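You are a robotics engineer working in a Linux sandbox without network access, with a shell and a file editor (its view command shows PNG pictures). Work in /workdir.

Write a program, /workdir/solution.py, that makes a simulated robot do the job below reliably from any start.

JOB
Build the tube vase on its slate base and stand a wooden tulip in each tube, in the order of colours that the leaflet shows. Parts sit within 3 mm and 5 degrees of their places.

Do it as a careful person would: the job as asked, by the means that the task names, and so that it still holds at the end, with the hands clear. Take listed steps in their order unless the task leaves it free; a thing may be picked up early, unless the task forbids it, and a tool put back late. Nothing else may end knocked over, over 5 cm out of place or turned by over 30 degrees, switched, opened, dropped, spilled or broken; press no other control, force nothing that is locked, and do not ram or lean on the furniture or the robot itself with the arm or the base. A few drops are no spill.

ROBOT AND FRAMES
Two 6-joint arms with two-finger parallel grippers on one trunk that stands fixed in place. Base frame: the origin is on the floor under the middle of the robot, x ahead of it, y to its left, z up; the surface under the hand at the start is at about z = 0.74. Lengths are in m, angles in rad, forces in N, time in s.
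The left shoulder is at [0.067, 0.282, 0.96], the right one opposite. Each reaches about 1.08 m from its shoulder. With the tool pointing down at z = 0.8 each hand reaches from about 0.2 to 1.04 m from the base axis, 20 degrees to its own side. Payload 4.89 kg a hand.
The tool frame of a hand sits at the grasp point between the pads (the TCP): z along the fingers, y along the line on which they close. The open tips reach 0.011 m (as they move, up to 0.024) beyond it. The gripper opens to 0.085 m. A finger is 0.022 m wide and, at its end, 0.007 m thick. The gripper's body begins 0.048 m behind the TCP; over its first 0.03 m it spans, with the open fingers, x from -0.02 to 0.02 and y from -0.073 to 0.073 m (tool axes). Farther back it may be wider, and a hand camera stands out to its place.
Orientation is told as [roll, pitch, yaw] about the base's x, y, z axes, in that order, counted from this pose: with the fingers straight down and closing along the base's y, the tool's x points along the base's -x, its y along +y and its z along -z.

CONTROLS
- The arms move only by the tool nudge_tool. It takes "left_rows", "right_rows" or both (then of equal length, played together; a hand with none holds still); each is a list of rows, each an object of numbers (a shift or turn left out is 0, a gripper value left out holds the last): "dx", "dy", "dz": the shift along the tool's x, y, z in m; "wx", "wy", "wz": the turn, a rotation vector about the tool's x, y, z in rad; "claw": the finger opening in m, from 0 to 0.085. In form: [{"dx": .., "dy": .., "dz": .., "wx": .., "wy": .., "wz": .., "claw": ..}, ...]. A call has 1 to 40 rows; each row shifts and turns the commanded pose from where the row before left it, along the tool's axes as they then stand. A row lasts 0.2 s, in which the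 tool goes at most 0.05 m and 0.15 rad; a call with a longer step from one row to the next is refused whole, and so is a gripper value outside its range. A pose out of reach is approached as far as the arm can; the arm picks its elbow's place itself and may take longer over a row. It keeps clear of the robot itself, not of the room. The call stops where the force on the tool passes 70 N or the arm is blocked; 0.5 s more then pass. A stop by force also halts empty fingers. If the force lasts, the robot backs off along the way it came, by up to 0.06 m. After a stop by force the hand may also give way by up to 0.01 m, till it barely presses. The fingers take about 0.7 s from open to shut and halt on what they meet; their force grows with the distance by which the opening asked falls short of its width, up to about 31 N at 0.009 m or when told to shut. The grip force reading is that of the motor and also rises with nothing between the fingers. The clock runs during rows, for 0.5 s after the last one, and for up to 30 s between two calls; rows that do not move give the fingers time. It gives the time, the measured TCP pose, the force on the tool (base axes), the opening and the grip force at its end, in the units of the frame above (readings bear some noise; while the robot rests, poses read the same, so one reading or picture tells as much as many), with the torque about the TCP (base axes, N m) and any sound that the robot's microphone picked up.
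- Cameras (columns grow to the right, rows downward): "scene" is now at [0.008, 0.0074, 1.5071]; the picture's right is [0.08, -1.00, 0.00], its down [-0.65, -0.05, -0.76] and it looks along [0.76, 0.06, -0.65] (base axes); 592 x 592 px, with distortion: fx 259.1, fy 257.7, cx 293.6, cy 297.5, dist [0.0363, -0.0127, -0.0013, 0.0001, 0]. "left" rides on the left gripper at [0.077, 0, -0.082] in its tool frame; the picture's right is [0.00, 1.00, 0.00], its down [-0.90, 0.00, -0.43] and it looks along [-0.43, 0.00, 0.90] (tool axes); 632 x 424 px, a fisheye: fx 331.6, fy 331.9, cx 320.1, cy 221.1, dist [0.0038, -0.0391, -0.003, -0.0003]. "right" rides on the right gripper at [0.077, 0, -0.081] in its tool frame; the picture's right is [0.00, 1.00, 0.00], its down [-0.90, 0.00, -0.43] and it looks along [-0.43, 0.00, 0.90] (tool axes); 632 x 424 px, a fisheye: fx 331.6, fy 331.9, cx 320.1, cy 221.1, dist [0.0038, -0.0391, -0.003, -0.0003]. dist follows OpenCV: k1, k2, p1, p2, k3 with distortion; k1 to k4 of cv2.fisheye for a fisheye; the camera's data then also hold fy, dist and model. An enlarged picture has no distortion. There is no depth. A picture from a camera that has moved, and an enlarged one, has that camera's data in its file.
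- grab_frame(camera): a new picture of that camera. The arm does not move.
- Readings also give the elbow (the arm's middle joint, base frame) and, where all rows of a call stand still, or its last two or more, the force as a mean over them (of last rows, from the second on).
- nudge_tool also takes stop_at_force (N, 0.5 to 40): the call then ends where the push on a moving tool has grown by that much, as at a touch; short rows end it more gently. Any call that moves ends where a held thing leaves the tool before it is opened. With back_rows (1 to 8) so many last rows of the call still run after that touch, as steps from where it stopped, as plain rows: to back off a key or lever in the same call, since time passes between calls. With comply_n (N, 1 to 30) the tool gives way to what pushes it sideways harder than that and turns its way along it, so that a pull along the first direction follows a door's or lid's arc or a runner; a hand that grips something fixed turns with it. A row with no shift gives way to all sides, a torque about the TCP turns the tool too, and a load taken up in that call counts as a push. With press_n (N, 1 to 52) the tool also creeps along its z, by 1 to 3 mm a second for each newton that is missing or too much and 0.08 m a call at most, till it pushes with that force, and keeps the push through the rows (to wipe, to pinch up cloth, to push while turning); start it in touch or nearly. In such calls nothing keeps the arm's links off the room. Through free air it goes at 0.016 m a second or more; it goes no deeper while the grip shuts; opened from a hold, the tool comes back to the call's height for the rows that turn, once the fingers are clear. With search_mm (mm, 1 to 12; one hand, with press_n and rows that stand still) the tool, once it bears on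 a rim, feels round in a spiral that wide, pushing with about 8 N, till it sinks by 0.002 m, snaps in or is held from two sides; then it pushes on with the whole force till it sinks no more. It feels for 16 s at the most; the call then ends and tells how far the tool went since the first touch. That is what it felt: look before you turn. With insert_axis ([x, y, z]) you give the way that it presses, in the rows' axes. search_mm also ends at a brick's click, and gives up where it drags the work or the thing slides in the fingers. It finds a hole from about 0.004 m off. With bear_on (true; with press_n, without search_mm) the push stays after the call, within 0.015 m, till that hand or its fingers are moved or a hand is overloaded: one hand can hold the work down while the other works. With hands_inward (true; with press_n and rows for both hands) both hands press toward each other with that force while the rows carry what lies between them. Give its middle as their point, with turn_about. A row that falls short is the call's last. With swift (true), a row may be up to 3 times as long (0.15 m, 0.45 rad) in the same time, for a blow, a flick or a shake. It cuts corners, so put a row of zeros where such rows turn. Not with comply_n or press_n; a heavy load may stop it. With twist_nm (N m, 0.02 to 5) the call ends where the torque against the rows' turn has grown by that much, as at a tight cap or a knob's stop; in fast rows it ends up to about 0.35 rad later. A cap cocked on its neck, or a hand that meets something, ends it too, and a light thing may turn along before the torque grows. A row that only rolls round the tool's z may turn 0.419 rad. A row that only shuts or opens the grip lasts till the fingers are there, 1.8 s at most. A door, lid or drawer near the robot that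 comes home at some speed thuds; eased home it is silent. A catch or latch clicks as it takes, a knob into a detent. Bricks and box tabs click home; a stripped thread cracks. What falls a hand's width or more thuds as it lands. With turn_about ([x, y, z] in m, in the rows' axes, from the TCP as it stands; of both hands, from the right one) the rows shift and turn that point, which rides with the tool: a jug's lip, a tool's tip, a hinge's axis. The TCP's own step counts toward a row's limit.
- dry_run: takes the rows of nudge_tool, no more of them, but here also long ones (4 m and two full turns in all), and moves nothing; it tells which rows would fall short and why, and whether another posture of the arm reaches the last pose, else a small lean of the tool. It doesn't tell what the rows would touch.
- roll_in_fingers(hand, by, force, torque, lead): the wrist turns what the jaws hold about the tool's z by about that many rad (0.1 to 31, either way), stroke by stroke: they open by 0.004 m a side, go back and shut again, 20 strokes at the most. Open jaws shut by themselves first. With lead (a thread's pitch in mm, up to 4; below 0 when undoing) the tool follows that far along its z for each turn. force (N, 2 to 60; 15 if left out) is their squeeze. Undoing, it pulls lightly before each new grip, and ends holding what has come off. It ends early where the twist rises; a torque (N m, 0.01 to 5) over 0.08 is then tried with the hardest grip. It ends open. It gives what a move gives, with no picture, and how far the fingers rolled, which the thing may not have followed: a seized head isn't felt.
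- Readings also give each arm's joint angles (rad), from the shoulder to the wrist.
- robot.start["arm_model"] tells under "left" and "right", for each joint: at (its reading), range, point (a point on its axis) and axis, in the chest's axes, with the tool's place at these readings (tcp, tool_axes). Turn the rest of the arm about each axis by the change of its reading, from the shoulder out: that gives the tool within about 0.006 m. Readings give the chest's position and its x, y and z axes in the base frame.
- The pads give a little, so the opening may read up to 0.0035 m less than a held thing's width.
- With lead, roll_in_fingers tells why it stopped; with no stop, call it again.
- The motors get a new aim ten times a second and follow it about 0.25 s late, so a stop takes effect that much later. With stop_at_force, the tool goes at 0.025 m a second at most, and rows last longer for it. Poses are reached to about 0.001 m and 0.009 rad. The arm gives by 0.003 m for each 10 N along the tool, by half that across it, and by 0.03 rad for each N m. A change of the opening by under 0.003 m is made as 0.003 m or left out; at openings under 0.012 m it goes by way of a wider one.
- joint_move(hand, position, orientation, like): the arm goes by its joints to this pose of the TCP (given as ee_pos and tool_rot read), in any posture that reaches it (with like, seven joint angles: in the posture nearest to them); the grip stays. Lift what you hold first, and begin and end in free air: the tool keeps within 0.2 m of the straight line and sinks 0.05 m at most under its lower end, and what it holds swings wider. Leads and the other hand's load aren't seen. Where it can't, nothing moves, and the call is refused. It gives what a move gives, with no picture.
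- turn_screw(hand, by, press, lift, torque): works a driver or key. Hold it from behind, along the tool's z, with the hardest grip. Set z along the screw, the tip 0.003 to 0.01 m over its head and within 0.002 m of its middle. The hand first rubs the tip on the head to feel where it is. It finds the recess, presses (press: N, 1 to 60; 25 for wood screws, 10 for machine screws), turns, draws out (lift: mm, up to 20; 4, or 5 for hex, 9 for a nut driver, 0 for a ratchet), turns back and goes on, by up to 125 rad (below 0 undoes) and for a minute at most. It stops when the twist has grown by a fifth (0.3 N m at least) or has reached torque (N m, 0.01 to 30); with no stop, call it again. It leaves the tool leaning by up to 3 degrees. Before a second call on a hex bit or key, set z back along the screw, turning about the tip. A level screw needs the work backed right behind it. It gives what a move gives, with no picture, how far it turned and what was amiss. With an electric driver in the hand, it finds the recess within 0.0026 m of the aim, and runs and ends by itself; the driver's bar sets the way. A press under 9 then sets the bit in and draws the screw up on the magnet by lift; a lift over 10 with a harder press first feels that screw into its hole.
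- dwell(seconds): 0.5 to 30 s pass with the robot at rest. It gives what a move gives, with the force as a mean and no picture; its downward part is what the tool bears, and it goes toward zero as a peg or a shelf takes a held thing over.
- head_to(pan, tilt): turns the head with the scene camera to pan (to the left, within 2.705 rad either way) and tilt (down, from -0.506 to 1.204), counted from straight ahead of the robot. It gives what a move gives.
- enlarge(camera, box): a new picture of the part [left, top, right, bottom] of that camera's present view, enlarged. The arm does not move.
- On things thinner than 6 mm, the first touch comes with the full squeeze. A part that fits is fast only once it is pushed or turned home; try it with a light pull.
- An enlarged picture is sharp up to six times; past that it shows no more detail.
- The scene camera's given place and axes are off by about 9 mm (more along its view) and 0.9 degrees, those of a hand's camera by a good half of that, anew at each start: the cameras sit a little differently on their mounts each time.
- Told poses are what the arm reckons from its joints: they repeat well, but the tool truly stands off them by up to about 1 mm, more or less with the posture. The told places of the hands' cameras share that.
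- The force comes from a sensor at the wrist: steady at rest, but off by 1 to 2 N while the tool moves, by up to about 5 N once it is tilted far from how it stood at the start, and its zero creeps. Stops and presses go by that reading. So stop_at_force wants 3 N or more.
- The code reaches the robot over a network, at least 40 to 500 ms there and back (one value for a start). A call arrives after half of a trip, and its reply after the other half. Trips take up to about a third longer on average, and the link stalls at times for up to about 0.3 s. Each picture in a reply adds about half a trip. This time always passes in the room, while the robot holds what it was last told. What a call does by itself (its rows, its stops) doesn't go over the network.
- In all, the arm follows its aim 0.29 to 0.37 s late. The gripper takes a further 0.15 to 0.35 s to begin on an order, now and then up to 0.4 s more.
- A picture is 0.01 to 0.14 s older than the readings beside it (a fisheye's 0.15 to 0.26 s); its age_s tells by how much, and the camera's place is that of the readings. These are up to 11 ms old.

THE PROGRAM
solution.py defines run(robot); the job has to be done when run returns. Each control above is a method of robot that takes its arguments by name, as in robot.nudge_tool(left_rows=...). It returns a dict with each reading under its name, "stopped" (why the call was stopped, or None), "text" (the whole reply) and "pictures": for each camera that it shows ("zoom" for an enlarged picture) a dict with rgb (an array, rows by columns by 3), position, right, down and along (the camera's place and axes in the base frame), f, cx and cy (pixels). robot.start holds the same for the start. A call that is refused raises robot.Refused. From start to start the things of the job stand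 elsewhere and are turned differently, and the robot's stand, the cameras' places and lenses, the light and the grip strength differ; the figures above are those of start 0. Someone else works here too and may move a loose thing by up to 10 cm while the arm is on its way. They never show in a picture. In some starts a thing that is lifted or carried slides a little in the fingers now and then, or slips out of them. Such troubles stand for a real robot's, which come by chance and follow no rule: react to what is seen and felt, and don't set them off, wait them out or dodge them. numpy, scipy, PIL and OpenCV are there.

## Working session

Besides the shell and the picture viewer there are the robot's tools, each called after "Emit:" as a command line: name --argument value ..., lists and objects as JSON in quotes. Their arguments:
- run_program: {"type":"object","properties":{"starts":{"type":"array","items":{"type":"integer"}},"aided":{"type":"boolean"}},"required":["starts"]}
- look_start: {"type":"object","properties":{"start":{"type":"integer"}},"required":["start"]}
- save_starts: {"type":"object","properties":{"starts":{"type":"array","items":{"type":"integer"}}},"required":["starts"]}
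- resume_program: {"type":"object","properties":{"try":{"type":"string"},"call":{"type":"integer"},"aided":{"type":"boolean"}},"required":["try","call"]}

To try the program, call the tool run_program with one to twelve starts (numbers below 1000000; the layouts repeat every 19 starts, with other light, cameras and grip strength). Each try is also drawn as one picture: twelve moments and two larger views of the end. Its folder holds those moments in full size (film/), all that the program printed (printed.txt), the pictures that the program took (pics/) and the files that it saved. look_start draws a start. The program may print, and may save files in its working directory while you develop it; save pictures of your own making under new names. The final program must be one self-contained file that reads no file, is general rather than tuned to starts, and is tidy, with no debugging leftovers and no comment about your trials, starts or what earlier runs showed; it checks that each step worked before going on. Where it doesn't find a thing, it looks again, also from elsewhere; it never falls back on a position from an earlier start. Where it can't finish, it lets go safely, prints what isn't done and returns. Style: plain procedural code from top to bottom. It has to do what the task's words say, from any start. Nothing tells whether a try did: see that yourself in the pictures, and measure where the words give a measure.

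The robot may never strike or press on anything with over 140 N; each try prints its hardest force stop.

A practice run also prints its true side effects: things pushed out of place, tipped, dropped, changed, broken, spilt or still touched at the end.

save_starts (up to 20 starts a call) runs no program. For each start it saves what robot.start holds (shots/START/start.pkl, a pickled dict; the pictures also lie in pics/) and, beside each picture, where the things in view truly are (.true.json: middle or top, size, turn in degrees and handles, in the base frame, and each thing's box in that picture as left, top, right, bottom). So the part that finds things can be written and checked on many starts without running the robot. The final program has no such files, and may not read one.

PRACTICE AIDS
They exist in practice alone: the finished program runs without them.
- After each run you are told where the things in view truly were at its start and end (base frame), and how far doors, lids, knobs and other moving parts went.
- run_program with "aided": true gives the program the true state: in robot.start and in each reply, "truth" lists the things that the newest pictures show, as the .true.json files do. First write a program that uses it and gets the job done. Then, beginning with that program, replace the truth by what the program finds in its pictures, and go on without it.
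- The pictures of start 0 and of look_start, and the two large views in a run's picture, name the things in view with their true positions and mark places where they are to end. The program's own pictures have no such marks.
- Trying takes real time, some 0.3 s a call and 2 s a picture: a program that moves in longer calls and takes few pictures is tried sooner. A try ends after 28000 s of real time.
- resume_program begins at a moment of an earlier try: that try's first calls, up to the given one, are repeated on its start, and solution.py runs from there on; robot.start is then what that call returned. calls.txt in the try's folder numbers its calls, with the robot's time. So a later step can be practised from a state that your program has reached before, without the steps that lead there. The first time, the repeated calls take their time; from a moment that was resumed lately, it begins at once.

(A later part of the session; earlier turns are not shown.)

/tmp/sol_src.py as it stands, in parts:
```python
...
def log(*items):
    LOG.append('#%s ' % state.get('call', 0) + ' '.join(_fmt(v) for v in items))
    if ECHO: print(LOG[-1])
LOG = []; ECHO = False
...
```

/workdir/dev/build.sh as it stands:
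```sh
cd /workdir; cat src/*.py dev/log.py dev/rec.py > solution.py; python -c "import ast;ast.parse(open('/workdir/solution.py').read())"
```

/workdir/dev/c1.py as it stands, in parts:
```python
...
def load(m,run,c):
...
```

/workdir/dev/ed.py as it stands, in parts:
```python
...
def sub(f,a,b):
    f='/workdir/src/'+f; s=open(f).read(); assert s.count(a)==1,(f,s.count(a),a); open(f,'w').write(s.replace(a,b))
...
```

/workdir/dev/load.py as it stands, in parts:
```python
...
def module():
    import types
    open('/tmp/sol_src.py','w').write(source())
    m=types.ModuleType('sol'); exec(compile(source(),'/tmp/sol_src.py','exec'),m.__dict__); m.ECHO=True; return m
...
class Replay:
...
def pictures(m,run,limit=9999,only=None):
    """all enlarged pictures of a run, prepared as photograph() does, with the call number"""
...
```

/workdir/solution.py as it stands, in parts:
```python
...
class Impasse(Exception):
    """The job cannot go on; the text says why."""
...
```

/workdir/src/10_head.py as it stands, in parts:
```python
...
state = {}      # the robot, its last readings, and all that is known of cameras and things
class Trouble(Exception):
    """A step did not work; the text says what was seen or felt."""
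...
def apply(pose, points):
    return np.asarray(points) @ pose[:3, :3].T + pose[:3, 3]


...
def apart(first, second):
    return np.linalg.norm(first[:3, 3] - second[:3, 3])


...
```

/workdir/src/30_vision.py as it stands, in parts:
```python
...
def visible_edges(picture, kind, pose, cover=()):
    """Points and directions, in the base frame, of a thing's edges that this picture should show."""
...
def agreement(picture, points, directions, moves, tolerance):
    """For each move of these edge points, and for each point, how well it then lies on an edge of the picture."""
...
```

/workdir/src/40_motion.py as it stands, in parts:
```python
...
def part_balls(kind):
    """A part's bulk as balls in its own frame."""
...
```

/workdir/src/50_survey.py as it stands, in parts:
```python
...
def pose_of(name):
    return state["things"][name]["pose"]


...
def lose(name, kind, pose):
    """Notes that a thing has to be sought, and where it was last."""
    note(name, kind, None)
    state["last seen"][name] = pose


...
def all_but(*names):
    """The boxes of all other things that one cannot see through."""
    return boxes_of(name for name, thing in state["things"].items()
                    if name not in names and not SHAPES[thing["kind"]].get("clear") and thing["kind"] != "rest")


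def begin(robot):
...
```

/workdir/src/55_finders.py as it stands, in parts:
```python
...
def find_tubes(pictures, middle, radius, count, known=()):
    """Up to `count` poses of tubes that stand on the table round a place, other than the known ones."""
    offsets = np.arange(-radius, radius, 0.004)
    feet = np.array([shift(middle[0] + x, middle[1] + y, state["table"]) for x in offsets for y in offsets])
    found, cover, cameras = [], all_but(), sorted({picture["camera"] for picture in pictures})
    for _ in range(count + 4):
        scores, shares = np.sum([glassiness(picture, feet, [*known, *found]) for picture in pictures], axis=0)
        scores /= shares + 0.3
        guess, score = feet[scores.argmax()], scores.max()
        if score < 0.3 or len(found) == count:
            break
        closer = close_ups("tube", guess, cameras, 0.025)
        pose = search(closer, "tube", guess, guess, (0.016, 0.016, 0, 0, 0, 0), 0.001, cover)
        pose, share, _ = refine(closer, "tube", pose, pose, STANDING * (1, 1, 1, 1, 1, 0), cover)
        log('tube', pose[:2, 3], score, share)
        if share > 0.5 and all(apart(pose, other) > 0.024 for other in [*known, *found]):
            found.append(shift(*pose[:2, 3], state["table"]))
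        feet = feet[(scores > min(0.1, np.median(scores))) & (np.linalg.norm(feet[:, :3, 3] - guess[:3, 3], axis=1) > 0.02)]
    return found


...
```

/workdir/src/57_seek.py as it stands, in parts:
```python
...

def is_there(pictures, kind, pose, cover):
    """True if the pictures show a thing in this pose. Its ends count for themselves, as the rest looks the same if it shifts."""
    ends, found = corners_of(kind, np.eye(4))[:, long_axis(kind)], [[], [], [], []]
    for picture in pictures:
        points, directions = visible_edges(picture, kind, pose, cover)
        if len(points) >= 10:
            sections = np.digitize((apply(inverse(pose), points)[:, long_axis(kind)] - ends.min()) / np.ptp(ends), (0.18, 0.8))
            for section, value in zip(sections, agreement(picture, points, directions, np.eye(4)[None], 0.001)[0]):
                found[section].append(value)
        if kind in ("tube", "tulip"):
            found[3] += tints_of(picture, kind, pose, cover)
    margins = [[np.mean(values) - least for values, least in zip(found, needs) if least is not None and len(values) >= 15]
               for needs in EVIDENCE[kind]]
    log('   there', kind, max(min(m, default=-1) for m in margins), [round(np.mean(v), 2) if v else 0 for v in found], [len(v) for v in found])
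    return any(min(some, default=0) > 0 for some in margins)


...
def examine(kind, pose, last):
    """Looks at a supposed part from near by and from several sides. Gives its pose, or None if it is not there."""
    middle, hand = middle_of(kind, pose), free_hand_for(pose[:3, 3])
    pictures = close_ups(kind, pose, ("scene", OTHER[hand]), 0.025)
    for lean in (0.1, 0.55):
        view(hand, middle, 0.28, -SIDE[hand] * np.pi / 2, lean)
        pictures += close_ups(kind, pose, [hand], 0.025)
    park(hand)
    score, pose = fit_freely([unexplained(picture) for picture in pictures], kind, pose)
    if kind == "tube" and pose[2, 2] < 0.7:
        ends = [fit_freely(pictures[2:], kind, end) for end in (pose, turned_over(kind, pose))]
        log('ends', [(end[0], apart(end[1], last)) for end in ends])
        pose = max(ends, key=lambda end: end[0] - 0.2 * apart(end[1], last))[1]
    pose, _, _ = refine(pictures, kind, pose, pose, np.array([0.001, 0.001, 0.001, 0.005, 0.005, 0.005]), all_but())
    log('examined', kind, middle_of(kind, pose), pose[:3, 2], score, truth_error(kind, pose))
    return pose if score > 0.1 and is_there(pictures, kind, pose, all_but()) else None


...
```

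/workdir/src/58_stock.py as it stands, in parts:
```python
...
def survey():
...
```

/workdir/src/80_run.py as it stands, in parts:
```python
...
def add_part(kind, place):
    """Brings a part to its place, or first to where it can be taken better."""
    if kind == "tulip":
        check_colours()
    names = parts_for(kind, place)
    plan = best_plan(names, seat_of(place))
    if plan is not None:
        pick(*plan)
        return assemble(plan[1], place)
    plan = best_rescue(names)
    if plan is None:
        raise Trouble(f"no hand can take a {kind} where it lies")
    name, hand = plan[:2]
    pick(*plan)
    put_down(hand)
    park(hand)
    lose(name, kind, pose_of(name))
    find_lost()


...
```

```bash
cd /workdir; sh dev/build.sh; cat >> solution.py <<'E'


_add_part = add_part
def add_part(kind, place):
    if sum('no hand can take' in l for l in LOG) >= 1:
        raise Impasse('test over')
    _add_part(kind, place)
E
```

```text
(no output)
```

Emit:
run_program --starts '[154]' --aided true

```text
start 154: the program ran to its end; ended at 804 s after 479 calls; force stops 0; side effects: none; picture: runs/043_start154/film.png
truly, at the start (base frame, m): slate base middle [0.773, 0.011, 0.752], turned -92.0 degrees; oak upright middle [0.723, -0.248, 0.822], turned -87.0 degrees; oak upright middle [0.726, -0.328, 0.822], turned -87.0 degrees; wide rail middle [0.567, -0.069, 0.746], turned -80.0 degrees; narrow rail middle [0.668, -0.002, 0.746], turned -89.0 degrees; glass tube middle [0.653, -0.309, 0.809], turned -15.0 degrees; wooden tulip middle [0.723, 0.316, 0.77], turned -89.0 degrees; glass tube middle [0.925, -0.05, 0.809], turned 76.0 degrees; wooden tulip middle [0.725, 0.216, 0.77], turned -89.0 degrees; glass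 tube middle [0.835, -0.194, 0.809], turned -58.0 degrees; wooden tulip middle [0.722, 0.416, 0.77], turned -89.0 degrees; glass tube middle [0.582, -0.278, 0.809], turned 120.0 degrees; wooden tulip middle [0.724, 0.266, 0.77], turned -89.0 degrees; glass tube middle [0.879, -0.247, 0.809], turned -127.0 degrees; wooden tulip middle [0.723, 0.366, 0.77], turned -89.0 degrees; tube block middle [0.757, -0.307, 0.756], turned -87.0 degrees
truly, at the end (base frame, m): slate base middle [0.773, 0.011, 0.752], turned -92.0 degrees; oak upright middle [0.769, -0.123, 0.814], turned -92.0 degrees; oak upright middle [0.778, 0.145, 0.814], turned -92.0 degrees; wide rail middle [0.774, 0.012, 0.806], turned -92.0 degrees; narrow rail middle [0.774, 0.012, 0.866], turned -92.0 degrees; glass tube middle [0.775, 0.06, 0.827], turned 58.0 degrees; wooden tulip middle [0.723, 0.316, 0.77], turned -89.0 degrees; glass tube middle [0.772, -0.036, 0.827], turned 134.0 degrees; wooden tulip middle [0.725, 0.216, 0.77], turned -89.0 degrees; glass tube middle [0.777, 0.107, 0.827], turned -14.0 degrees; wooden tulip middle [0.722, 0.416, 0.77], turned -89.0 degrees; glass tube middle [0.774, 0.012, 0.827], turned 104.0 degrees; wooden tulip middle [0.724, 0.266, 0.77], turned -89.0 degrees; glass tube middle [0.879, -0.247, 0.809], turned -127.0 degrees; wooden tulip middle [0.723, 0.366, 0.77], turned -89.0 degrees; dipping dish middle [0.676, -0.516, 0.756], turned 180.0 degrees
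Trouble: the tube 4 is no longer where it was.
Trouble: no hand can take a tube where it lies.
Stopped: test over.
Not done: the fifth tube from the left, the first tulip from the right, the second tulip from the right, the third tulip from the right, the fourth tulip from the right, the fifth tulip from the right.
```

```bash
cd /workdir; grep " tube \[" runs/043_start154/log.txt; grep -n "TROUBLE" runs/043_start154/log.txt; awk '/TROUBLE/{f=1} f' runs/043_start154/log.txt | grep -v "tulip\|^   #" | cut -c1-330 | head -40; ls runs/043_start154; echo; grep -h "there tube" runs/0[34][0-9]*/log.txt | python -c "
import sys,re,numpy as np
R=[]
for l in sys.stdin:
    m=re.findall(r'\[([^\]]*)\]',l)
    if len(m)<2: continue
    v=list(map(float,m[0].split())); n=list(map(float,m[1].split())); mar=float(l.split('tube')[1].split()[0])
    R.append((mar,*v,*n))
R=np.array(R); ok=R[R[:,0]>0]
print(len(R),len(ok)); print(np.percentile(ok[:,1:5],[0,1,5,25,50,75],axis=0))
print(ok[(ok[:,4]<0.16)&(ok[:,8]>=15)])
"
```

```text
#47 tube [0.9255 -0.0495] 0.6353 0.6469
#50 tube [0.6734 -0.3178] 0.5125 0.4952
#53 tube [0.6537 -0.308] 0.4935 0.695
#56 tube [0.4491 -0.5066] 0.3733 0.484
#59 tube [0.7322 -0.276] 0.3606 0.4257
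#62 tube [0.5829 -0.277] 0.3522 0.7421
#65 tube [0.4534 -0.533] 0.3458 0.5265
#68 tube [0.8355 -0.1938] 0.3378 0.663
#445 examined tube [0.5298 -0.4174 0.738] [0.0069 0.9994 -0.0341] 0.2565 E(-349.2 -170.4 -71.0 tilt 0)
264:#396 TROUBLE the tube 4 is no longer where it was
294:#445 TROUBLE no hand can take a tube where it lies
#396 TROUBLE the tube 4 is no longer where it was
#403 spot slate [-0.3707 -0.8009 0.1557 -0.0409 0.0175 -0.0866] E(1.3 1.1 0.3 tilt 0)
#403    there vase 0.2085 [0.28 0.25 0.27 0] [1039 1925 1174 0]
#406 seated tube 1 [-0.1428 -0.0371 0.4005] 0.3701 E(0.8 0.4 0.7 tilt 0)
#406    there tube 0.1601 [0.21 0.19 0.2 0.6] [17 51 258 60]
#409 seated tube 3 [-0.2115 0.1232 0.3985] 0.27 E(0.4 0.3 0.7 tilt 0)
#409    there tube 0.142 [0.23 0.17 0.16 0.5] [17 51 258 60]
#412 seated tube 2 [-0.5377 0.7119 0.4331] 0.1386 E(0.5 0.9 0.8 tilt 0)
#412    there tube 0.1623 [0.23 0.19 0.19 0.45] [17 52 258 60]
#415 seated tube 5 [-0.2872 -0.2023 0.4751] 0.2848 E(0.2 1.1 0.8 tilt 0)
#415    there tube 0.1292 [0.26 0.19 0.15 0.56] [16 51 258 60]
#418 spot tube 4 [1.098 -3.335 0.0054 -0.0005 -0.0034 0] E(-424.5 -289.4 0.0 tilt 0)
#418    there tube -0.01341 [0.04 0.13 0.01 0.5] [86 68 180 43]
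#438 leads tube ((0.29 E(-350.0 -164.8 -68.3 tilt 0)) (0.28 E(-351.9 -179.9 -63.8 tilt 0)) (0.22 E(-352.0 -446.9 -64.2 tilt 0)) (0.22 E(-351.4 -255.9 -70.4 tilt 0)) (0.15 E(-163.3 -356.7 -35.7 tilt 0)) (0.12 E(-426.3 -278.8 -9.0 tilt 0)) (0.07 E(-410.7 -296.5 -54.2 tilt 0)) (0.07 E(-431.3 -240.5 -0.6 tilt 0)) (0.06 E(-415.4 -359
#445 ends [[0.2278 0.1976] [0.2302 0.0894]]
#445 examined tube [0.5298 -0.4174 0.738] [0.0069 0.9994 -0.0341] 0.2565 E(-349.2 -170.4 -71.0 tilt 0)
#445    there tube 0.02576 [0.05 0.15 0.06 0.71] [344 176 360 80]
#445 snapshot
#445 plan inf None None
#445 rescue inf
#445 TROUBLE no hand can take a tube where it lies
#449 spot slate [0.0977 0.0864 0.1668 -0.0133 0.0174 0.4373] E(1.4 1.1 0.5 tilt 0)
#449    there vase 0.2038 [0.29 0.24 0.26 0] [1039 1925 1174 0]
#452 seated tube 1 [-0.0904 -0.0378 0.3297] 0.2654 E(0.9 0.4 0.8 tilt 0)
#452    there tube 0.16 [0.21 0.18 0.19 0.58] [17 51 258 60]
#455 seated tube 3 [-0.11 0.1286 0.2019] 0.2287 E(0.6 0.3 0.7 tilt 0)
#455    there tube 0.1389 [0.23 0.18 0.16 0.48] [17 51 258 60]
#458 seated tube 2 [-0.5028 0.6403 0.3231] 0.09072 E(0.6 0.8 0.8 tilt 0)
#458    there tube 0.1643 [0.23 0.19 0.19 0.44] [17 52 258 60]
#461 seated tube 5 [-0.0968 -0.3921 0.1306] 0.3009 E(0.4 1.0 0.6 tilt 0)
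#461    there tube 0.1339 [0.26 0.18 0.15 0.55] [16 53 258 60]
#464 spot tube 4 [-1.171 0.3813 0.0077 -0.0001 0.0001 -6.781] E(-349.1 -171.6 -71.0 tilt 0)
#464    there tube 0.02688 [0.05 0.14 0.05 0.76] [258 132 270 60]
#479 snapshot
calls.txt
film
film.png
log.txt
pics
printed.txt
rec.pkl
snap_108.pkl
snap_151.pkl
snap_190.pkl
snap_229.pkl
snap_269.pkl
snap_309.pkl
snap_349.pkl
snap_389.pkl
snap_445.pkl
snap_479.pkl
snap_70.pkl
solution.py
state.pkl

962 931
[[-0.11  0.06  0.03 -0.15]
 [ 0.06  0.08  0.06  0.24]
 [ 0.11  0.1   0.08  0.32]
 [ 0.16  0.14  0.12  0.51]
 [ 0.19  0.17  0.16  0.68]
 [ 0.24  0.2   0.18  0.86]]
[[ 2.059e-03  2.800e-01  2.600e-01  1.500e-01  1.400e-01  5.000e+00
   1.900e+01  9.200e+01  4.000e+01]
 [ 4.394e-02  1.200e-01  1.400e-01  2.000e-01 -1.500e-01  8.600e+01
   4.400e+01  9.000e+01  2.000e+01]
 [ 3.192e-02  8.000e-02  1.400e-01  2.700e-01 -5.000e-02  8.600e+01
   4.400e+01  9.000e+01  2.000e+01]
 [ 4.818e-02  1.600e-01  1.500e-01  1.700e-01  9.000e-02  1.720e+02
   8.800e+01  7.200e+01  6.000e+01]]
```

```bash
cd /workdir; ls runs/*/rec.pkl | tr '\n' ' '; echo; grep -h -A1 "examined" runs/0[2-4][0-9]*/log.txt | grep -v "^--" | paste - - | sed 's/#[0-9]* *//g' | cut -c1-200 | sort | head -70; grep -h " tube \[[0-9]" runs/0[34]*/log.txt | grep -v examined | awk '{print $(NF-1), $NF}' | sort -n | head -40 | tr '\n' ';'
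```

```text
runs/005_start0/rec.pkl runs/006_start21/rec.pkl runs/006_start24/rec.pkl runs/006_start28/rec.pkl runs/006_start30/rec.pkl runs/006_start32/rec.pkl runs/006_start36/rec.pkl runs/007_start21/rec.pkl runs/007_start30/rec.pkl runs/007_start32/rec.pkl runs/008_start0/rec.pkl runs/008_start21/rec.pkl runs/009_start0/rec.pkl runs/009_start21/rec.pkl runs/010_start0/rec.pkl runs/010_start21/rec.pkl runs/011_start38/rec.pkl runs/011_start39/rec.pkl runs/011_start41/rec.pkl runs/011_start44/rec.pkl runs/012_start0/rec.pkl runs/012_start39/rec.pkl runs/012_start40/rec.pkl runs/012_start41/rec.pkl runs/012_start47/rec.pkl runs/012_start53/rec.pkl runs/013_start40/rec.pkl runs/014_start40/rec.pkl runs/015_start40/rec.pkl runs/016_start40/rec.pkl runs/017_start61/rec.pkl runs/017_start62/rec.pkl runs/017_start64/rec.pkl runs/017_start65/rec.pkl runs/017_start67/rec.pkl runs/017_start68/rec.pkl runs/017_start69/rec.pkl runs/017_start70/rec.pkl runs/017_start71/rec.pkl runs/017_start73/rec.pkl runs/017_start74/rec.pkl runs/017_start75/rec.pkl runs/018_start0/rec.pkl runs/018_start39/rec.pkl runs/018_start44/rec.pkl runs/018_start80/rec.pkl runs/019_start0/rec.pkl runs/019_start39/rec.pkl runs/019_start44/rec.pkl runs/019_start83/rec.pkl runs/020_start0/rec.pkl runs/021_start0/rec.pkl runs/022_start101/rec.pkl runs/022_start102/rec.pkl runs/022_start103/rec.pkl runs/022_start104/rec.pkl runs/022_start105/rec.pkl runs/022_start106/rec.pkl runs/023_start107/rec.pkl runs/023_start108/rec.pkl runs/023_start109/rec.pkl runs/023_start110/rec.pkl runs/023_start111/rec.pkl runs/023_start112/rec.pkl runs/023_start113/rec.pkl runs/023_start114/rec.pkl runs/023_start115/rec.pkl runs/023_start116/rec.pkl runs/023_start117/rec.pkl runs/023_start118/rec.pkl runs/025_start123/rec.pkl runs/026_start107/rec.pkl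 runs/027_start107/rec.pkl runs/028_start107/rec.pkl runs/029_start107/rec.pkl runs/030_start107/rec.pkl runs/031_start107/rec.pkl runs/032_start107/rec.pkl runs/033_start107/rec.pkl runs/034_start107/rec.pkl runs/035_start107/rec.pkl runs/036_start107/rec.pkl runs/037_start129/rec.pkl runs/037_start130/rec.pkl runs/037_start131/rec.pkl runs/037_start132/rec.pkl runs/037_start133/rec.pkl runs/037_start134/rec.pkl runs/037_start135/rec.pkl runs/037_start136/rec.pkl runs/037_start137/rec.pkl runs/037_start138/rec.pkl runs/038_start136/rec.pkl runs/039_start136/rec.pkl runs/040_start139/rec.pkl runs/040_start140/rec.pkl runs/040_start141/rec.pkl runs/040_start142/rec.pkl runs/040_start143/rec.pkl runs/040_start144/rec.pkl runs/040_start145/rec.pkl runs/040_start146/rec.pkl runs/040_start147/rec.pkl runs/040_start148/rec.pkl runs/041_start143/rec.pkl runs/043_start154/rec.pkl 
examined narrow rail [0.6881 -0.0146 0.7449] [-0.0045 -0.0008 1] 0.3843 E(0.1 -0.6 -1.1 tilt 0)	there narrow rail 0.2546 [0.39 0.37 0.42 0] [350 952 378 0]
examined narrow rail [0.6937 -0.0141 0.7453] [-0.0022 -0.0008 1] 0.3829 E(0.7 -0.1 -0.7 tilt 0)	there narrow rail 0.2536 [0.38 0.37 0.42 0] [350 952 378 0]
examined tube [0.5298 -0.4174 0.738] [0.0069 0.9994 -0.0341] 0.2565 E(-349.2 -170.4 -71.0 tilt 0)	there tube 0.02576 [0.05 0.15 0.06 0.71] [344 176 360 80]
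examined tube [0.542 -0.0208 0.7519] [0.5183 -0.8552 -0.0002] 0.2517 E(-0.0 0.2 -0.1 tilt 90)	there tube 0.05145 [0.15 0.17 0.28 0.19] [344 176 360 80]
examined tube [0.743 -0.0637 0.8142] [-0.0101 -0.9999 -0.0103] 0.07893 E(-41.0 -94.7 -12.8 tilt 0)	leads tube ((0.39 E(0.1 -0.4 0.1 tilt 90)) (0.39 E(0.2 -0.4 0.1 tilt 90)) (0.32 E(-15.1 -162.1 -8.8 t
examined tube [0.8775 -0.2422 0.8102] [-0.005 -0.0007 1] 0.2507 E(-0.5 0.8 1.2 tilt 0)	there tube 0.08033 [0.13 0.12 0.18 0.63] [258 160 301 58]
examined tube [0.8999 0.0786 0.7974] [0.2453 0.9483 -0.2015] 0.04998 E(120.9 -0.4 -29.6 tilt 0)	ends [[0.1416 0.2405] [0.1685 0.1398]]
examined tube [0.9104 0.0829 0.7855] [0.2128 0.962 -0.1709] 0.06508 E(131.4 3.9 -41.5 tilt 0)	leads tube ((0.19 E(133.7 5.5 -42.6 tilt 0)) (0.18 E(138.7 4.6 -48.4 tilt 0)) (0.13 E(-44.7 -101.6 -16.4 t
examined tube [0.9107 -0.3653 0.8098] [-0.0074 -0.0022 1] 0.3307 E(2.7 0.7 0.8 tilt 0)	there tube 0.06991 [0.15 0.1 0.17 0.89] [344 176 360 66]
examined tube [0.9108 0.083 0.7867] [0.2112 0.9627 -0.1692] 0.06823 E(131.8 4.0 -40.3 tilt 0)	ends [[0.1096 0.082] [0.0883 0.143]]
examined tube [0.9194 -0.2415 0.8099] [-0.0038 0.0001 1] 0.2486 E(-0.6 -0.5 0.9 tilt 0)	there tube 0.127 [0.16 0.15 0.21 0.55] [258 132 270 66]
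examined tube [0.9643 -0.2891 0.8092] [-0.0037 -0.0008 1] 0.2426 E(1.3 1.9 0.2 tilt 0)	there tube 0.1064 [0.17 0.14 0.19 0.55] [258 132 270 66]
examined tube [1.011 -0.1091 0.809] [-0.003 -0.0017 1] 0.4427 E(1.0 0.9 0.0 tilt 0)	there tube 0.1819 [0.2 0.23 0.23 0.98] [312 176 360 74]
examined tulip [0.5584 0.3185 0.7666] [0.9704 -0.1846 0.1559] 0.2755 E(0.4 1.5 1.6 tilt 81)	there tulip 0.08205 [0.17 0.14 0.31 0.84] [152 296 264 268]
examined tulip [0.5587 0.3184 0.7592] [0.9609 -0.127 0.2461] 0.2727 E(0.7 1.4 2.2 tilt 76)	there tulip 0.0757 [0.18 0.14 0.3 0.83] [152 296 264 268]
examined tulip [0.5596 0.3233 0.7573] [0.977 -0.0673 0.2025] 0.2658 E(0.6 1.3 2.3 tilt 78)	there tulip 0.05946 [0.18 0.12 0.29 0.85] [152 296 264 268]
examined tulip [0.6452 0.233 0.7758] [0.9912 -0.0687 -0.1135] 0.2802 E(-0.8 2.0 0.8 tilt 96)	there tulip 0.1175 [0.21 0.19 0.16 0.99] [112 294 245 264]
examined tulip [0.6878 0.3572 0.7708] [0.9959 0.0897 -0.0068] 0.2905 E(-0.2 0.2 0.8 tilt 90)	there tulip 0.1388 [0.15 0.2 0.23 0.99] [152 272 180 250]
examined tulip [0.7071 0.3187 0.7721] [0.9994 0.0338 -0.0064] 0.2725 E(-2.9 -0.3 2.1 tilt 90)	there tulip 0.05175 [0.17 0.11 0.26 0.99] [116 293 225 264]
examined tulip [0.722 0.2661 0.7742] [0.9967 -0.0201 -0.0784] 0.2629 E(-1.0 1.1 1.2 tilt 95)	there tulip 0.1122 [0.17 0.17 0.18 1] [108 231 253 215]
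examined tulip [0.7323 0.2288 0.7736] [0.9991 0.0186 -0.0379] 0.3013 E(1.3 0.8 -0.4 tilt 93)	there tulip 0.1328 [0.21 0.2 0.21 1] [116 296 233 268]
examined tulip [0.7492 0.2642 0.771] [0.9999 -0.0082 0.013] 0.3084 E(-0.8 0.2 1.0 tilt 90)	there tulip 0.1285 [0.22 0.19 0.23 1] [105 235 242 216]
examined tulip [0.7492 0.3144 0.7707] [0.9999 -0.0054 0.0133] 0.2819 E(-0.8 0.4 0.7 tilt 90)	there tulip 0.1218 [0.19 0.18 0.21 1] [108 225 222 210]
examined tulip [0.7494 0.2141 0.7695] [1 -0.0098 -0.0016] 0.297 E(-0.6 0.1 -0.5 tilt 90)	there tulip 0.1187 [0.21 0.18 0.23 1] [100 253 192 226]
examined tulip [0.7497 0.4149 0.7697] [1 -0.0037 -0.0045] 0.298 E(-1.3 0.9 -0.3 tilt 90)	there tulip 0.1428 [0.19 0.2 0.2 0.99] [152 235 180 225]
examined tulip [0.75 0.3652 0.7689] [1 -0.0022 -0.0044] 0.2822 E(0.0 1.2 -1.1 tilt 90)	there tulip 0.1346 [0.17 0.19 0.23 0.99] [152 230 186 221]
examined tulip [0.7802 0.0979 0.8872] [0.0333 0.0614 0.9976] 0.1761 E(0.2 2.9 1.2 tilt 4)	there tulip 0.08413 [0.17 0.14 0.21 0.67] [15 205 232 156]
examined tulip [0.81 -0.3373 0.7835] [0.8491 -0.4725 -0.236] 0.3053 E(1.0 1.7 0.5 tilt 104)	there tulip 0.1343 [0.23 0.2 0.23 1] [152 296 244 268]
0.3378 0.663;0.3458 0.5265;0.3512 0.6213;0.3517 0.65;0.3522 0.7421;0.3606 0.4257;0.3636 0.397;0.3652 0.4129;0.3661 0.6678;0.3733 0.484;0.3876 0.7222;0.3889 0.6348;0.4194 0.6844;0.4442 0.2982;0.4445 0.6743;0.4592 0.7075;0.4597 0.6029;0.4682 0.3743;0.4721 0.2825;0.4739 0.6222;0.4935 0.695;0.4976 0.6455;0.4976 0.7048;0.4994 0.4476;0.5125 0.4952;0.5312 0.6463;0.5346 0.7035;0.536 0.6589;0.5431 0.3323;0.5438 0.7467;0.559 0.6851;0.5603 0.6605;0.5605 0.68;0.5696 0.6499;0.5717 0.6859;0.5725 0.7049;0.5734 0.63;0.5764 0.6716;0.578 0.6995;0.5826 0.6632;
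```

```bash
cd /workdir/dev; cat > s1.py <<'E'
# replays the surveys and prints the evidence for each tube candidate
import sys,glob,numpy as np,pickle
from load import *
for run in sys.argv[1:]:
    m=module(); m.ECHO=False
    rp=Replay(run); truth=[t['centre'] for r in rp.log[:60] for t in (r[2].get('truth') or []) if t['name']=='glass tube']
    orig=m.refine; rows=[]
    def refine(pictures,kind,pose,pivot,slack,cover=(),**k):
        out=orig(pictures,kind,pose,pivot,slack,cover,**k)
        if kind=='tube':
            n=len(m.LOG); ok=m.is_there(pictures,'tube',out[0],cover)
            rim=[]
            for p in pictures:
                P,D=m.visible_edges(p,'tube',out[0],cover)
                if len(P)>=10:
                    a=m.agreement(p,P,D,np.eye(4)[None],0.001)[0]; rim+=list(a[(np.abs(D[:,2])<0.5)&(P[:,2]>out[0][2,3]+0.1)])
            d=min(np.hypot(*(np.array(t[:2])-out[0][:2,3])) for t in truth)
            print(run,'REAL' if d<0.004 else 'FALSE %.3f'%d,np.round(out[0][:2,3],3),'share %.2f'%out[1],'rim %.2f'%np.mean(rim or [0]),ok,m.LOG[-1].split('tube')[1],'near %.3f'%m.state['near bound'],flush=True)
        return out
    m.refine=refine
    class Done(Exception): pass
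    def stop(): raise Done
    m.survey_tulips=stop
    try: m.begin(rp); m.survey()
    except Done: pass
    except End as e: print(run,'END',e)
E
(OMP_NUM_THREADS=1 timeout 560 python s1.py 043_start154 $(cd ../runs; ls -d 037_*) > /tmp/s1a.txt 2>&1 &) ; OMP_NUM_THREADS=1 timeout 560 python s1.py $(cd ../runs; ls -d 040_*) > /tmp/s1b.txt 2>&1; sleep 20; cat /tmp/s1a.txt /tmp/s1b.txt | grep -v REAL; cat /tmp/s1a.txt /tmp/s1b.txt | grep REAL | sort -k8 -n | head -12; cat /tmp/s1a.txt /tmp/s1b.txt | grep -c REAL
```

```text
Still running in the background as job /tmp/bash_jobs.1000/6b173a8a4aa1 (pid 12573).
```

```bash
cd /workdir; cat /tmp/s1a.txt /tmp/s1b.txt | grep -v REAL; cat /tmp/s1a.txt /tmp/s1b.txt | grep REAL | sort -k6 -n | head -12; cat /tmp/s1a.txt /tmp/s1b.txt | grep -c REAL;  cat > dev/lean.py <<'E'
"""true offsets (mm) and tilts of the tulips that stand in tubes, at the last time that they were seen"""
import pickle,sys,glob,numpy as np
for d in sorted(sum((glob.glob('/workdir/runs/%s*'%a) for a in sys.argv[1:]),[])):
    rec=pickle.load(open(d+'/rec.pkl','rb')); out={}
    for n,(name,kw,r) in enumerate(rec[-60:]):
        T=r.get('truth') or []
        tubes=[t for t in T if t['name']=='glass tube']
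        for t in T:
            if t['name']=='wooden tulip' and abs(t['centre'][2]-0.886)<0.004 and tubes:
                u=min(tubes,key=lambda u:np.hypot(*np.subtract(u['centre'],t['centre'])[:2]))
                o=np.subtract(t['centre'],u['centre'])[:2]*1000
                if np.hypot(*o)<15: out[round(u['centre'][1],2)]=(*np.round(o).astype(int).tolist(),t['tilt'],t['yaw'])
    print(d.split('/')[-1],[out[k] for k in sorted(out)])
E
python dev/lean.py 037 040
```

```text
043_start154 FALSE 0.022 [ 0.673 -0.318] share 0.50 rim 0.06 False  -0.04803 [0.03 0.07 0.05 0.06] [258 132 270 60] near 0.514
043_start154 FALSE 0.264 [ 0.449 -0.507] share 0.48 rim 0.01 False  -0.01928 [0.03 0.12 0.03 0.12] [148 88 180 47] near 0.514
043_start154 FALSE 0.086 [ 0.732 -0.276] share 0.43 rim 0.00 False  -0.007345 [0 0.07 0.01 0.15] [0 71 260 60] near 0.514
043_start154 FALSE 0.286 [ 0.453 -0.533] share 0.53 rim -0.01 False  -0.02171 [0.03 0.11 -0 0.45] [142 88 180 46] near 0.514
037_start129 FALSE 0.154 [ 0.711 -0.205] share 0.30 rim 0.03 False  -0.0962 [0 0 0.03 -0.12] [0 63 224 60] near 0.525
037_start131 FALSE 0.057 [ 0.7   -0.177] share 0.48 rim 0.01 False  -0.01241 [0.07 0.1 0.01 0.29] [104 128 270 60] near 0.528
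037_start132 FALSE 0.126 [ 0.746 -0.273] share 0.37 rim 0.03 False  -0.117 [0 -0.02 0.03 -0.09] [0 63 219 60] near 0.526
037_start132 FALSE 0.151 [ 0.71  -0.247] share 0.41 rim 0.04 False  -0.06739 [0 0.03 0.04 -0.07] [0 95 264 60] near 0.526
037_start132 FALSE 0.201 [ 0.888 -0.599] share 0.40 rim 0.06 False  -0.09141 [0.02 0.01 0.05 -0.02] [258 126 180 60] near 0.526
040_start141 FALSE 0.144 [ 0.732 -0.278] share 0.28 rim 0.03 True  0.009136 [0 0.03 0.04 0.38] [0 67 265 60] near 0.532
037_start129 REAL [ 0.543 -0.088] share 0.68 rim 0.19 True  0.1362 [0.19 0.16 0.19 0.59] [258 132 270 59] near 0.525
037_start129 REAL [ 0.569 -0.145] share 0.66 rim 0.22 True  0.1351 [0.19 0.16 0.22 0.83] [258 132 270 60] near 0.525
037_start129 REAL [ 0.889 -0.107] share 0.67 rim 0.23 True  0.1197 [0.18 0.14 0.21 0.74] [181 132 249 60] near 0.525
037_start129 REAL [ 0.951 -0.269] share 0.67 rim 0.27 True  0.1395 [0.18 0.16 0.26 0.7] [172 88 180 60] near 0.525
037_start130 REAL [ 0.639 -0.21 ] share 0.72 rim 0.23 True  0.147 [0.19 0.17 0.21 0.88] [258 132 270 60] near 0.512
037_start130 REAL [ 0.657 -0.336] share 0.76 rim 0.23 True  0.1478 [0.18 0.17 0.22 0.91] [258 132 270 60] near 0.512
037_start130 REAL [ 0.899 -0.402] share 0.70 rim 0.14 True  0.1138 [0.16 0.14 0.15 0.9] [209 132 246 60] near 0.512
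037_start130 REAL [ 0.901 -0.13 ] share 0.62 rim 0.21 True  0.0946 [0.18 0.12 0.21 0.38] [172 108 180 60] near 0.512
037_start130 REAL [ 0.975 -0.16 ] share 0.68 rim 0.25 True  0.1291 [0.15 0.18 0.25 0.71] [258 114 180 60] near 0.512
037_start131 REAL [ 0.626 -0.227] share 0.73 rim 0.24 True  0.1008 [0.18 0.13 0.22 0.9] [258 132 270 60] near 0.528
037_start131 REAL [ 0.645 -0.164] share 0.69 rim 0.22 True  0.1227 [0.17 0.15 0.2 0.68] [258 132 270 60] near 0.528
037_start131 REAL [ 0.656 -0.115] share 0.73 rim 0.21 True  0.1183 [0.16 0.14 0.2 0.76] [258 132 270 60] near 0.528
77
037_start129 [(2, 3, 4, -88.0), (0, 4, 4, -105.0), (3, 3, 4, -124.0), (-4, 1, 3, -62.0), (-5, 0, 4, -108.0)]
037_start130 [(0, 4, 3, -77.0), (-1, 4, 4, -105.0), (3, 3, 5, -128.0), (0, 4, 4, -92.0), (1, 3, 3, -106.0)]
037_start131 [(-2, 4, 3, -94.0), (4, 2, 4, -104.0), (-5, -2, 3, -125.0), (-4, -1, 3, -74.0), (-3, -5, 2, -109.0)]
037_start132 [(1, 3, 3, -100.0), (3, 2, 4, -102.0), (5, -3, 3, -38.0), (-3, 2, 3, -67.0), (0, -5, 3, -78.0)]
037_start133 [(0, 4, 4, -84.0), (-2, 3, 4, -103.0), (4, 3, 3, -123.0), (1, 4, 4, -85.0), (2, 3, 4, -115.0)]
037_start134 [(1, 3, 4, -99.0), (2, 3, 3, -117.0), (4, 1, 4, -142.0), (1, 3, 4, -102.0), (3, 3, 4, -119.0)]
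037_start135 [(-5, 0, 3, -94.0), (0, 4, 4, -107.0), (3, 3, 5, -137.0), (0, 2, 0, -66.0), (-1, -5, 4, -109.0)]
037_start136 []
037_start137 [(-2, 4, 3, -87.0), (2, 3, 4, -105.0), (4, 2, 4, -129.0), (-3, -4, 4, -76.0), (3, 3, 4, -118.0)]
037_start138 [(2, 4, 4, -95.0), (-4, 0, 4, -94.0), (1, 3, 4, -115.0), (6, -5, 3, -55.0), (2, 4, 4, -55.0), (-3, -4, 5, -111.0)]
040_start139 [(0, 4, 4, -88.0), (3, 3, 4, -101.0), (-1, 4, 4, -121.0), (1, 4, 4, -105.0), (-4, 1, 4, -106.0)]
040_start140 [(0, 4, 5, -69.0), (-5, -1, 4, -102.0), (3, 3, 4, -121.0), (0, 4, 4, -88.0), (2, 3, 4, -103.0)]
040_start141 [(2, 3, 4, -94.0), (2, 3, 4, -106.0), (3, 1, 4, -124.0), (0, 3, 4, -93.0), (1, 4, 3, -109.0)]
040_start142 [(-1, 4, 4, -93.0), (0, 3, 3, -94.0), (1, 4, 4, -109.0), (0, 4, 4, -93.0), (1, 4, 4, -112.0)]
040_start143 [(-2, 3, 4, -82.0), (-1, 4, 4, -97.0), (1, 4, 4, -123.0), (-4, 1, 3, -72.0), (1, 3, 4, -110.0)]
040_start144 [(1, 3, 3, -81.0), (3, 2, 4, -106.0), (3, 2, 5, -131.0), (-1, 4, 4, -78.0), (3, 3, 4, -108.0)]
040_start145 [(1, 4, 4, -96.0), (2, 3, 2, -97.0), (3, 3, 4, -120.0), (-4, -3, 3, -65.0), (1, 3, 4, -112.0)]
040_start146 [(2, 4, 4, -87.0), (2, 3, 4, -105.0), (3, 2, 5, -126.0), (1, 3, 4, -62.0), (-4, -2, 4, -107.0)]
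040_start147 [(3, 3, 4, -106.0), (-3, 3, 4, -104.0), (-4, -4, 3, -119.0), (3, 3, 3, -72.0), (3, 2, 4, -108.0)]
040_start148 [(-2, -5, 2, -83.0), (0, 3, 3, -103.0), (4, 1, 4, -127.0), (1, -5, 3, -64.0), (1, 4, 4, -108.0)]
```

```bash
cd /workdir/dev; cat /tmp/s1a.txt /tmp/s1b.txt | grep REAL | awk '{for(i=1;i<=NF;i++){if($i=="share")s=$(i+1); if($i=="rim"){r=$(i+1); m=$(i+3)}}; print s,r,m}' > /tmp/r.txt; for k in 1 2 3; do sort -k$k -n /tmp/r.txt | head -4 | tr '\n' ';'; echo; done
cat > s2.py <<'E'
import re,glob,pickle
from load import *
from scipy.spatial.transform import Rotation
for f in sorted(glob.glob('/workdir/runs/0[2-4]*/log.txt')):
    for l in open(f):
        g=re.match(r'#(\d+) examined tube \[(.*?)\] \[(.*?)\] (\S+) (.*)',l)
        if not g: continue
        run=f.split('/')[-2]; n=int(g[1]); m=module(); m.ECHO=False
        try: ps=pictures(m,run,n,range(n-9,n+1))[-4:]
        except Exception as e: print(run,'skip',e); continue
        st=pickle.load(open(f'/workdir/runs/{run}/state.pkl','rb')); m.state['correction']=st['correction']
        mid=np.array(g[2].split(),float); z=np.array(g[3].split(),float)
        pose=np.eye(4); pose[:3,:3]=Rotation.align_vectors([z],[[0,0,1]])[0].as_matrix(); pose[:3,3]=mid-0.069*z
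        rim=[];foot=[]
        for p in ps:
            P,D=m.visible_edges(p,'tube',pose,())
            if len(P)>=10:
                a=m.agreement(p,P,D,np.eye(4)[None],0.001)[0]; ring=np.abs(D@z)<0.5; top=(P-mid)@z>0
                rim+=list(a[ring&top]); foot+=list(a[ring&~top])
        print(run,n,g[4],g[5],'rim %.2f foot %.2f'%(np.mean(rim),np.mean(foot)),flush=True)
E
OMP_NUM_THREADS=1 timeout 500 python s2.py
```

```text
0.59 0.20 0.1223;0.59 0.22 0.07753;0.60 0.19 0.07095;0.60 0.23 0.07378;
0.64 0.08 0.05908;0.70 0.14 0.05265;0.70 0.14 0.1138;0.63 0.16 0.09421;
0.70 0.14 0.05265;0.65 0.21 0.05768;0.64 0.08 0.05908;0.71 0.21 0.07052;
022_start105 334 0.3307 E(2.7 0.7 0.8 tilt 0) rim 0.17 foot 0.14
023_start116 329 0.2507 E(-0.5 0.8 1.2 tilt 0) rim 0.19 foot 0.08
037_start133 403 0.4427 E(1.0 0.9 0.0 tilt 0) rim 0.24 foot 0.17
037_start136 387 0.04998 E(120.9 -0.4 -29.6 tilt 0) rim 0.01 foot 0.02
037_start136 394 0.06508 E(131.4 3.9 -41.5 tilt 0) rim 0.05 foot 0.00
037_start136 406 0.06823 E(131.8 4.0 -40.3 tilt 0) rim 0.06 foot -0.00
037_start136 413 0.07893 E(-41.0 -94.7 -12.8 tilt 0) rim -0.01 foot 0.01
037_start136 425 0.2517 E(-0.0 0.2 -0.1 tilt 90) rim 0.30 foot 0.14
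037_start138 368 0.2426 E(1.3 1.9 0.2 tilt 0) rim 0.20 foot 0.17
040_start145 327 0.2486 E(-0.6 -0.5 0.9 tilt 0) rim 0.22 foot 0.13
043_start154 445 0.2565 E(-349.2 -170.4 -71.0 tilt 0) rim 0.04 foot 0.03
```

```bash
cd /workdir/dev; cat > /tmp/e.py <<'E'
from ed import *
sub('57_seek.py','''def is_there(pictures, kind, pose, cover):
    """True if the pictures show a thing in this pose. Its ends count for themselves, as the rest looks the same if it shifts."""''','''def is_there(pictures, kind, pose, cover, new=False):
    """True if the pictures show a thing in this pose. Its ends count for themselves, as the rest looks the same if it shifts.
    A tube that is new at this place needs more proof, because any long straight edge looks a little like one."""''')
sub('57_seek.py','''    return any(min(some, default=0) > 0 for some in margins)''','''    return any(min(some, default=0) > (0.035 if new and kind == "tube" else 0.0) for some in margins)''')
sub('57_seek.py','''    return pose if score > 0.1 and is_there(pictures, kind, pose, all_but()) else None''','''    sunken = (apply(pose, part_balls(kind)[:, :3])[:, 2] - part_balls(kind)[:, 3]).min() < state["table"] - 0.008
    return pose if score > 0.1 and not sunken and is_there(pictures, kind, pose, all_but(), new=True) else None''')
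sub('55_finders.py','for _ in range(count + 4):','for _ in range(count + 8):')
sub('55_finders.py','if score < 0.3 or','if score < 0.2 or')
sub('55_finders.py','''        if share > 0.5 and all(apart(pose, other) > 0.024 for other in [*known, *found]):''','''        distinct = all(apart(pose, other) > 0.024 for other in [*known, *found])
        if share > 0.5 and distinct and is_there(closer, "tube", pose, cover, new=True):''')
sub('80_run.py','''    if plan is None:
        raise Trouble(f"no hand can take a {kind} where it lies")''','''    if plan is None:
        for name in names:
            lose(name, kind, pose_of(name))
        raise Trouble(f"no hand can take a {kind} where it seems to lie")''')
E
cat ed.py; PYTHONPATH=. python /tmp/e.py; cd ..; diff -r src src_v6; python dev/shots.py 041_start143 159 160 165 166 197 198; grep -v "^   #" runs/041_start143/log.txt | cut -c1-200 | sed -n '1,200p' | grep "hang\|set \|height\|RESULT\|head g"
```

```text
import re
def sub(f,a,b):
    f='/workdir/src/'+f; s=open(f).read(); assert s.count(a)==1,(f,s.count(a),a); open(f,'w').write(s.replace(a,b))
def func(f,name,new):
    """replace the top-level function `name`"""
    f='/workdir/src/'+f; s=open(f).read()
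    m=re.search(r'^def %s\(.*?(?=^\S|\Z)'%name,s,re.S|re.M); assert m,name
    m=re.search(r'^def %s\(.*?\n(?=\n\n\S|\n*\Z)'%name,s,re.S|re.M)
    open(f,'w').write(s[:m.start()]+(new.strip('\n')+'\n' if new.strip() else '')+(s[m.end():] if new.strip() else s[m.end():].lstrip('\n')))
diff -r src/55_finders.py src_v6/55_finders.py
39c39
<     for _ in range(count + 8):
---
>     for _ in range(count + 4):
43c43
<         if score < 0.2 or len(found) == count:
---
>         if score < 0.3 or len(found) == count:
49,50c49
<         distinct = all(apart(pose, other) > 0.024 for other in [*known, *found])
<         if share > 0.5 and distinct and is_there(closer, "tube", pose, cover, new=True):
---
>         if share > 0.5 and all(apart(pose, other) > 0.024 for other in [*known, *found]):
diff -r src/57_seek.py src_v6/57_seek.py
28,30c28,29
< def is_there(pictures, kind, pose, cover, new=False):
<     """True if the pictures show a thing in this pose. Its ends count for themselves, as the rest looks the same if it shifts.
<     A tube that is new at this place needs more proof, because any long straight edge looks a little like one."""
---
> def is_there(pictures, kind, pose, cover):
>     """True if the pictures show a thing in this pose. Its ends count for themselves, as the rest looks the same if it shifts."""
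43c42
<     return any(min(some, default=0) > (0.035 if new and kind == "tube" else 0.0) for some in margins)
---
>     return any(min(some, default=0) > 0 for some in margins)
154,155c153
<     sunken = (apply(pose, part_balls(kind)[:, :3])[:, 2] - part_balls(kind)[:, 3]).min() < state["table"] - 0.008
<     return pose if score > 0.1 and not sunken and is_there(pictures, kind, pose, all_but(), new=True) else None
---
>     return pose if score > 0.1 and is_there(pictures, kind, pose, all_but()) else None
diff -r src/80_run.py src_v6/80_run.py
162,164c162
<         for name in names:
<             lose(name, kind, pose_of(name))
<         raise Trouble(f"no hand can take a {kind} where it seems to lie")
---
>         raise Trouble(f"no hand can take a {kind} where it lies")
#43 head grip ((7.029e-06 left ([-0.3939 -0.578 0] -0.5979)))
#51 head gap 0.0327 25.5 [0 -0.3 0.3] [0.171 -0.3797 -0.5157]
#55 hang [5.032 -2.975 0.1785 6.83 -19.47 -0.0922] 0.5057 [[-17.43 -1.943 999.8] [8.877 -2.377 59.87]] E(1.6 1.4 1.7 tilt 0)
#61 hang [-0.4397 -0.1858 -0.6111 -0.809 -0.5148 -0.0349] 0.5321 [[1.626 1.407 1000] [-0.556 -1.074 60.21]] E(1.7 1.8 1.1 tilt 1)
#65 height 1.972
#70 set [0.4304 -0.6691 0.1498] [[1.254 0.7407 1000] [0.2235 -0.7583 2.114]] [0.1 -0.1 0] False
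#75 RESULT [11.07 1.149 225.6]
#75 head grip ((7.029e-06 left ([-0.3939 -0.578 0] -0.5979)))
#83 head gap 0.0324 24.6 [0.3 -0.4 -0.2] [-0.4172 0.7518 0.1555]
#86 hang [5.795 -3.508 0.4155 5.717 7.541 -0.1388] 0.5915 [[11.37 -8.096 999.9] [2.521 -1.042 60.32]] E(1.9 1.3 2.2 tilt 2)
#92 hang [-0.0454 -0.0904 -0.4075 0.6557 0.739 -0.0317] 0.5613 [[-6.049 3.874 1000] [1.737 -0.9527 59.71]] E(1.1 2.1 1.6 tilt 1)
#96 height 2.647
#101 set [-0.2126 -0.3433 0.6546] [[0.8287 6.13 1000] [-0.3486 -1.748 3.34]] [0.3 -0.2 -0.2] False
#106 RESULT [8.034 6.918 225.5]
#148 head grip ((0.07986 left ([-0.6823 -0.155 0] -1.347)))
#156 head gap 0.0327 24.9 [-0.3 -1 0.6] [0.2671 -0.3341 0.5367]
#160 hang [1.292 -2.645 -0.6883 18.94 -8.555 0.0799] 0.6167 [[-12.7 -20.05 999.7] [4.604 1.565 59.82]] E(0.9 1.8 0.8 tilt 1)
#166 hang [-0.0116 0.6169 0.1922 -5.934 3.182 -0.0319] 0.6069 [[-1.152 10.91 999.9] [0.6267 -1.825 60.48]] E(1.4 1.5 1.5 tilt 1)
#170 height 2.241
#175 set [0.4045 -0.1175 -0.0828] [[1.098 4.28 1000] [0.105 -1.096 2.196]] [-0.2 -1.1 0.1] False
#180 RESULT [6.082 -6.54 225.8]
#180 head grip ((0.1675 left ([-0.6996 0.0187 0] -1.597)))
#188 head gap 0.0327 24.9 [-0.5 -0.9 0] [0.3518 0.7935 -0.1104]
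#192 hang [0.5656 -3.946 -0.8537 29.56 22.67 0.0438] 0.7497 [[21.96 -26.34 999.4] [-4.293 2.703 59.56]] E(1.3 2.6 1.5 tilt 1)
#198 hang [0.2803 0.1569 0.1642 0.5085 -1.069 0.009] 0.6996 [[-7.949 -0.5312 1000] [1.946 0.7428 60.14]] E(1.0 2.6 1.1 tilt 1)
#202 height 1.935
#207 set [-0.8268 0.0985 0.5933] [[0.9792 -0.1276 1000] [-1.044 0.0507 2.524]] [-0.3 -1.5 -0.1] False
#212 RESULT [4.058 11.84 226]
```

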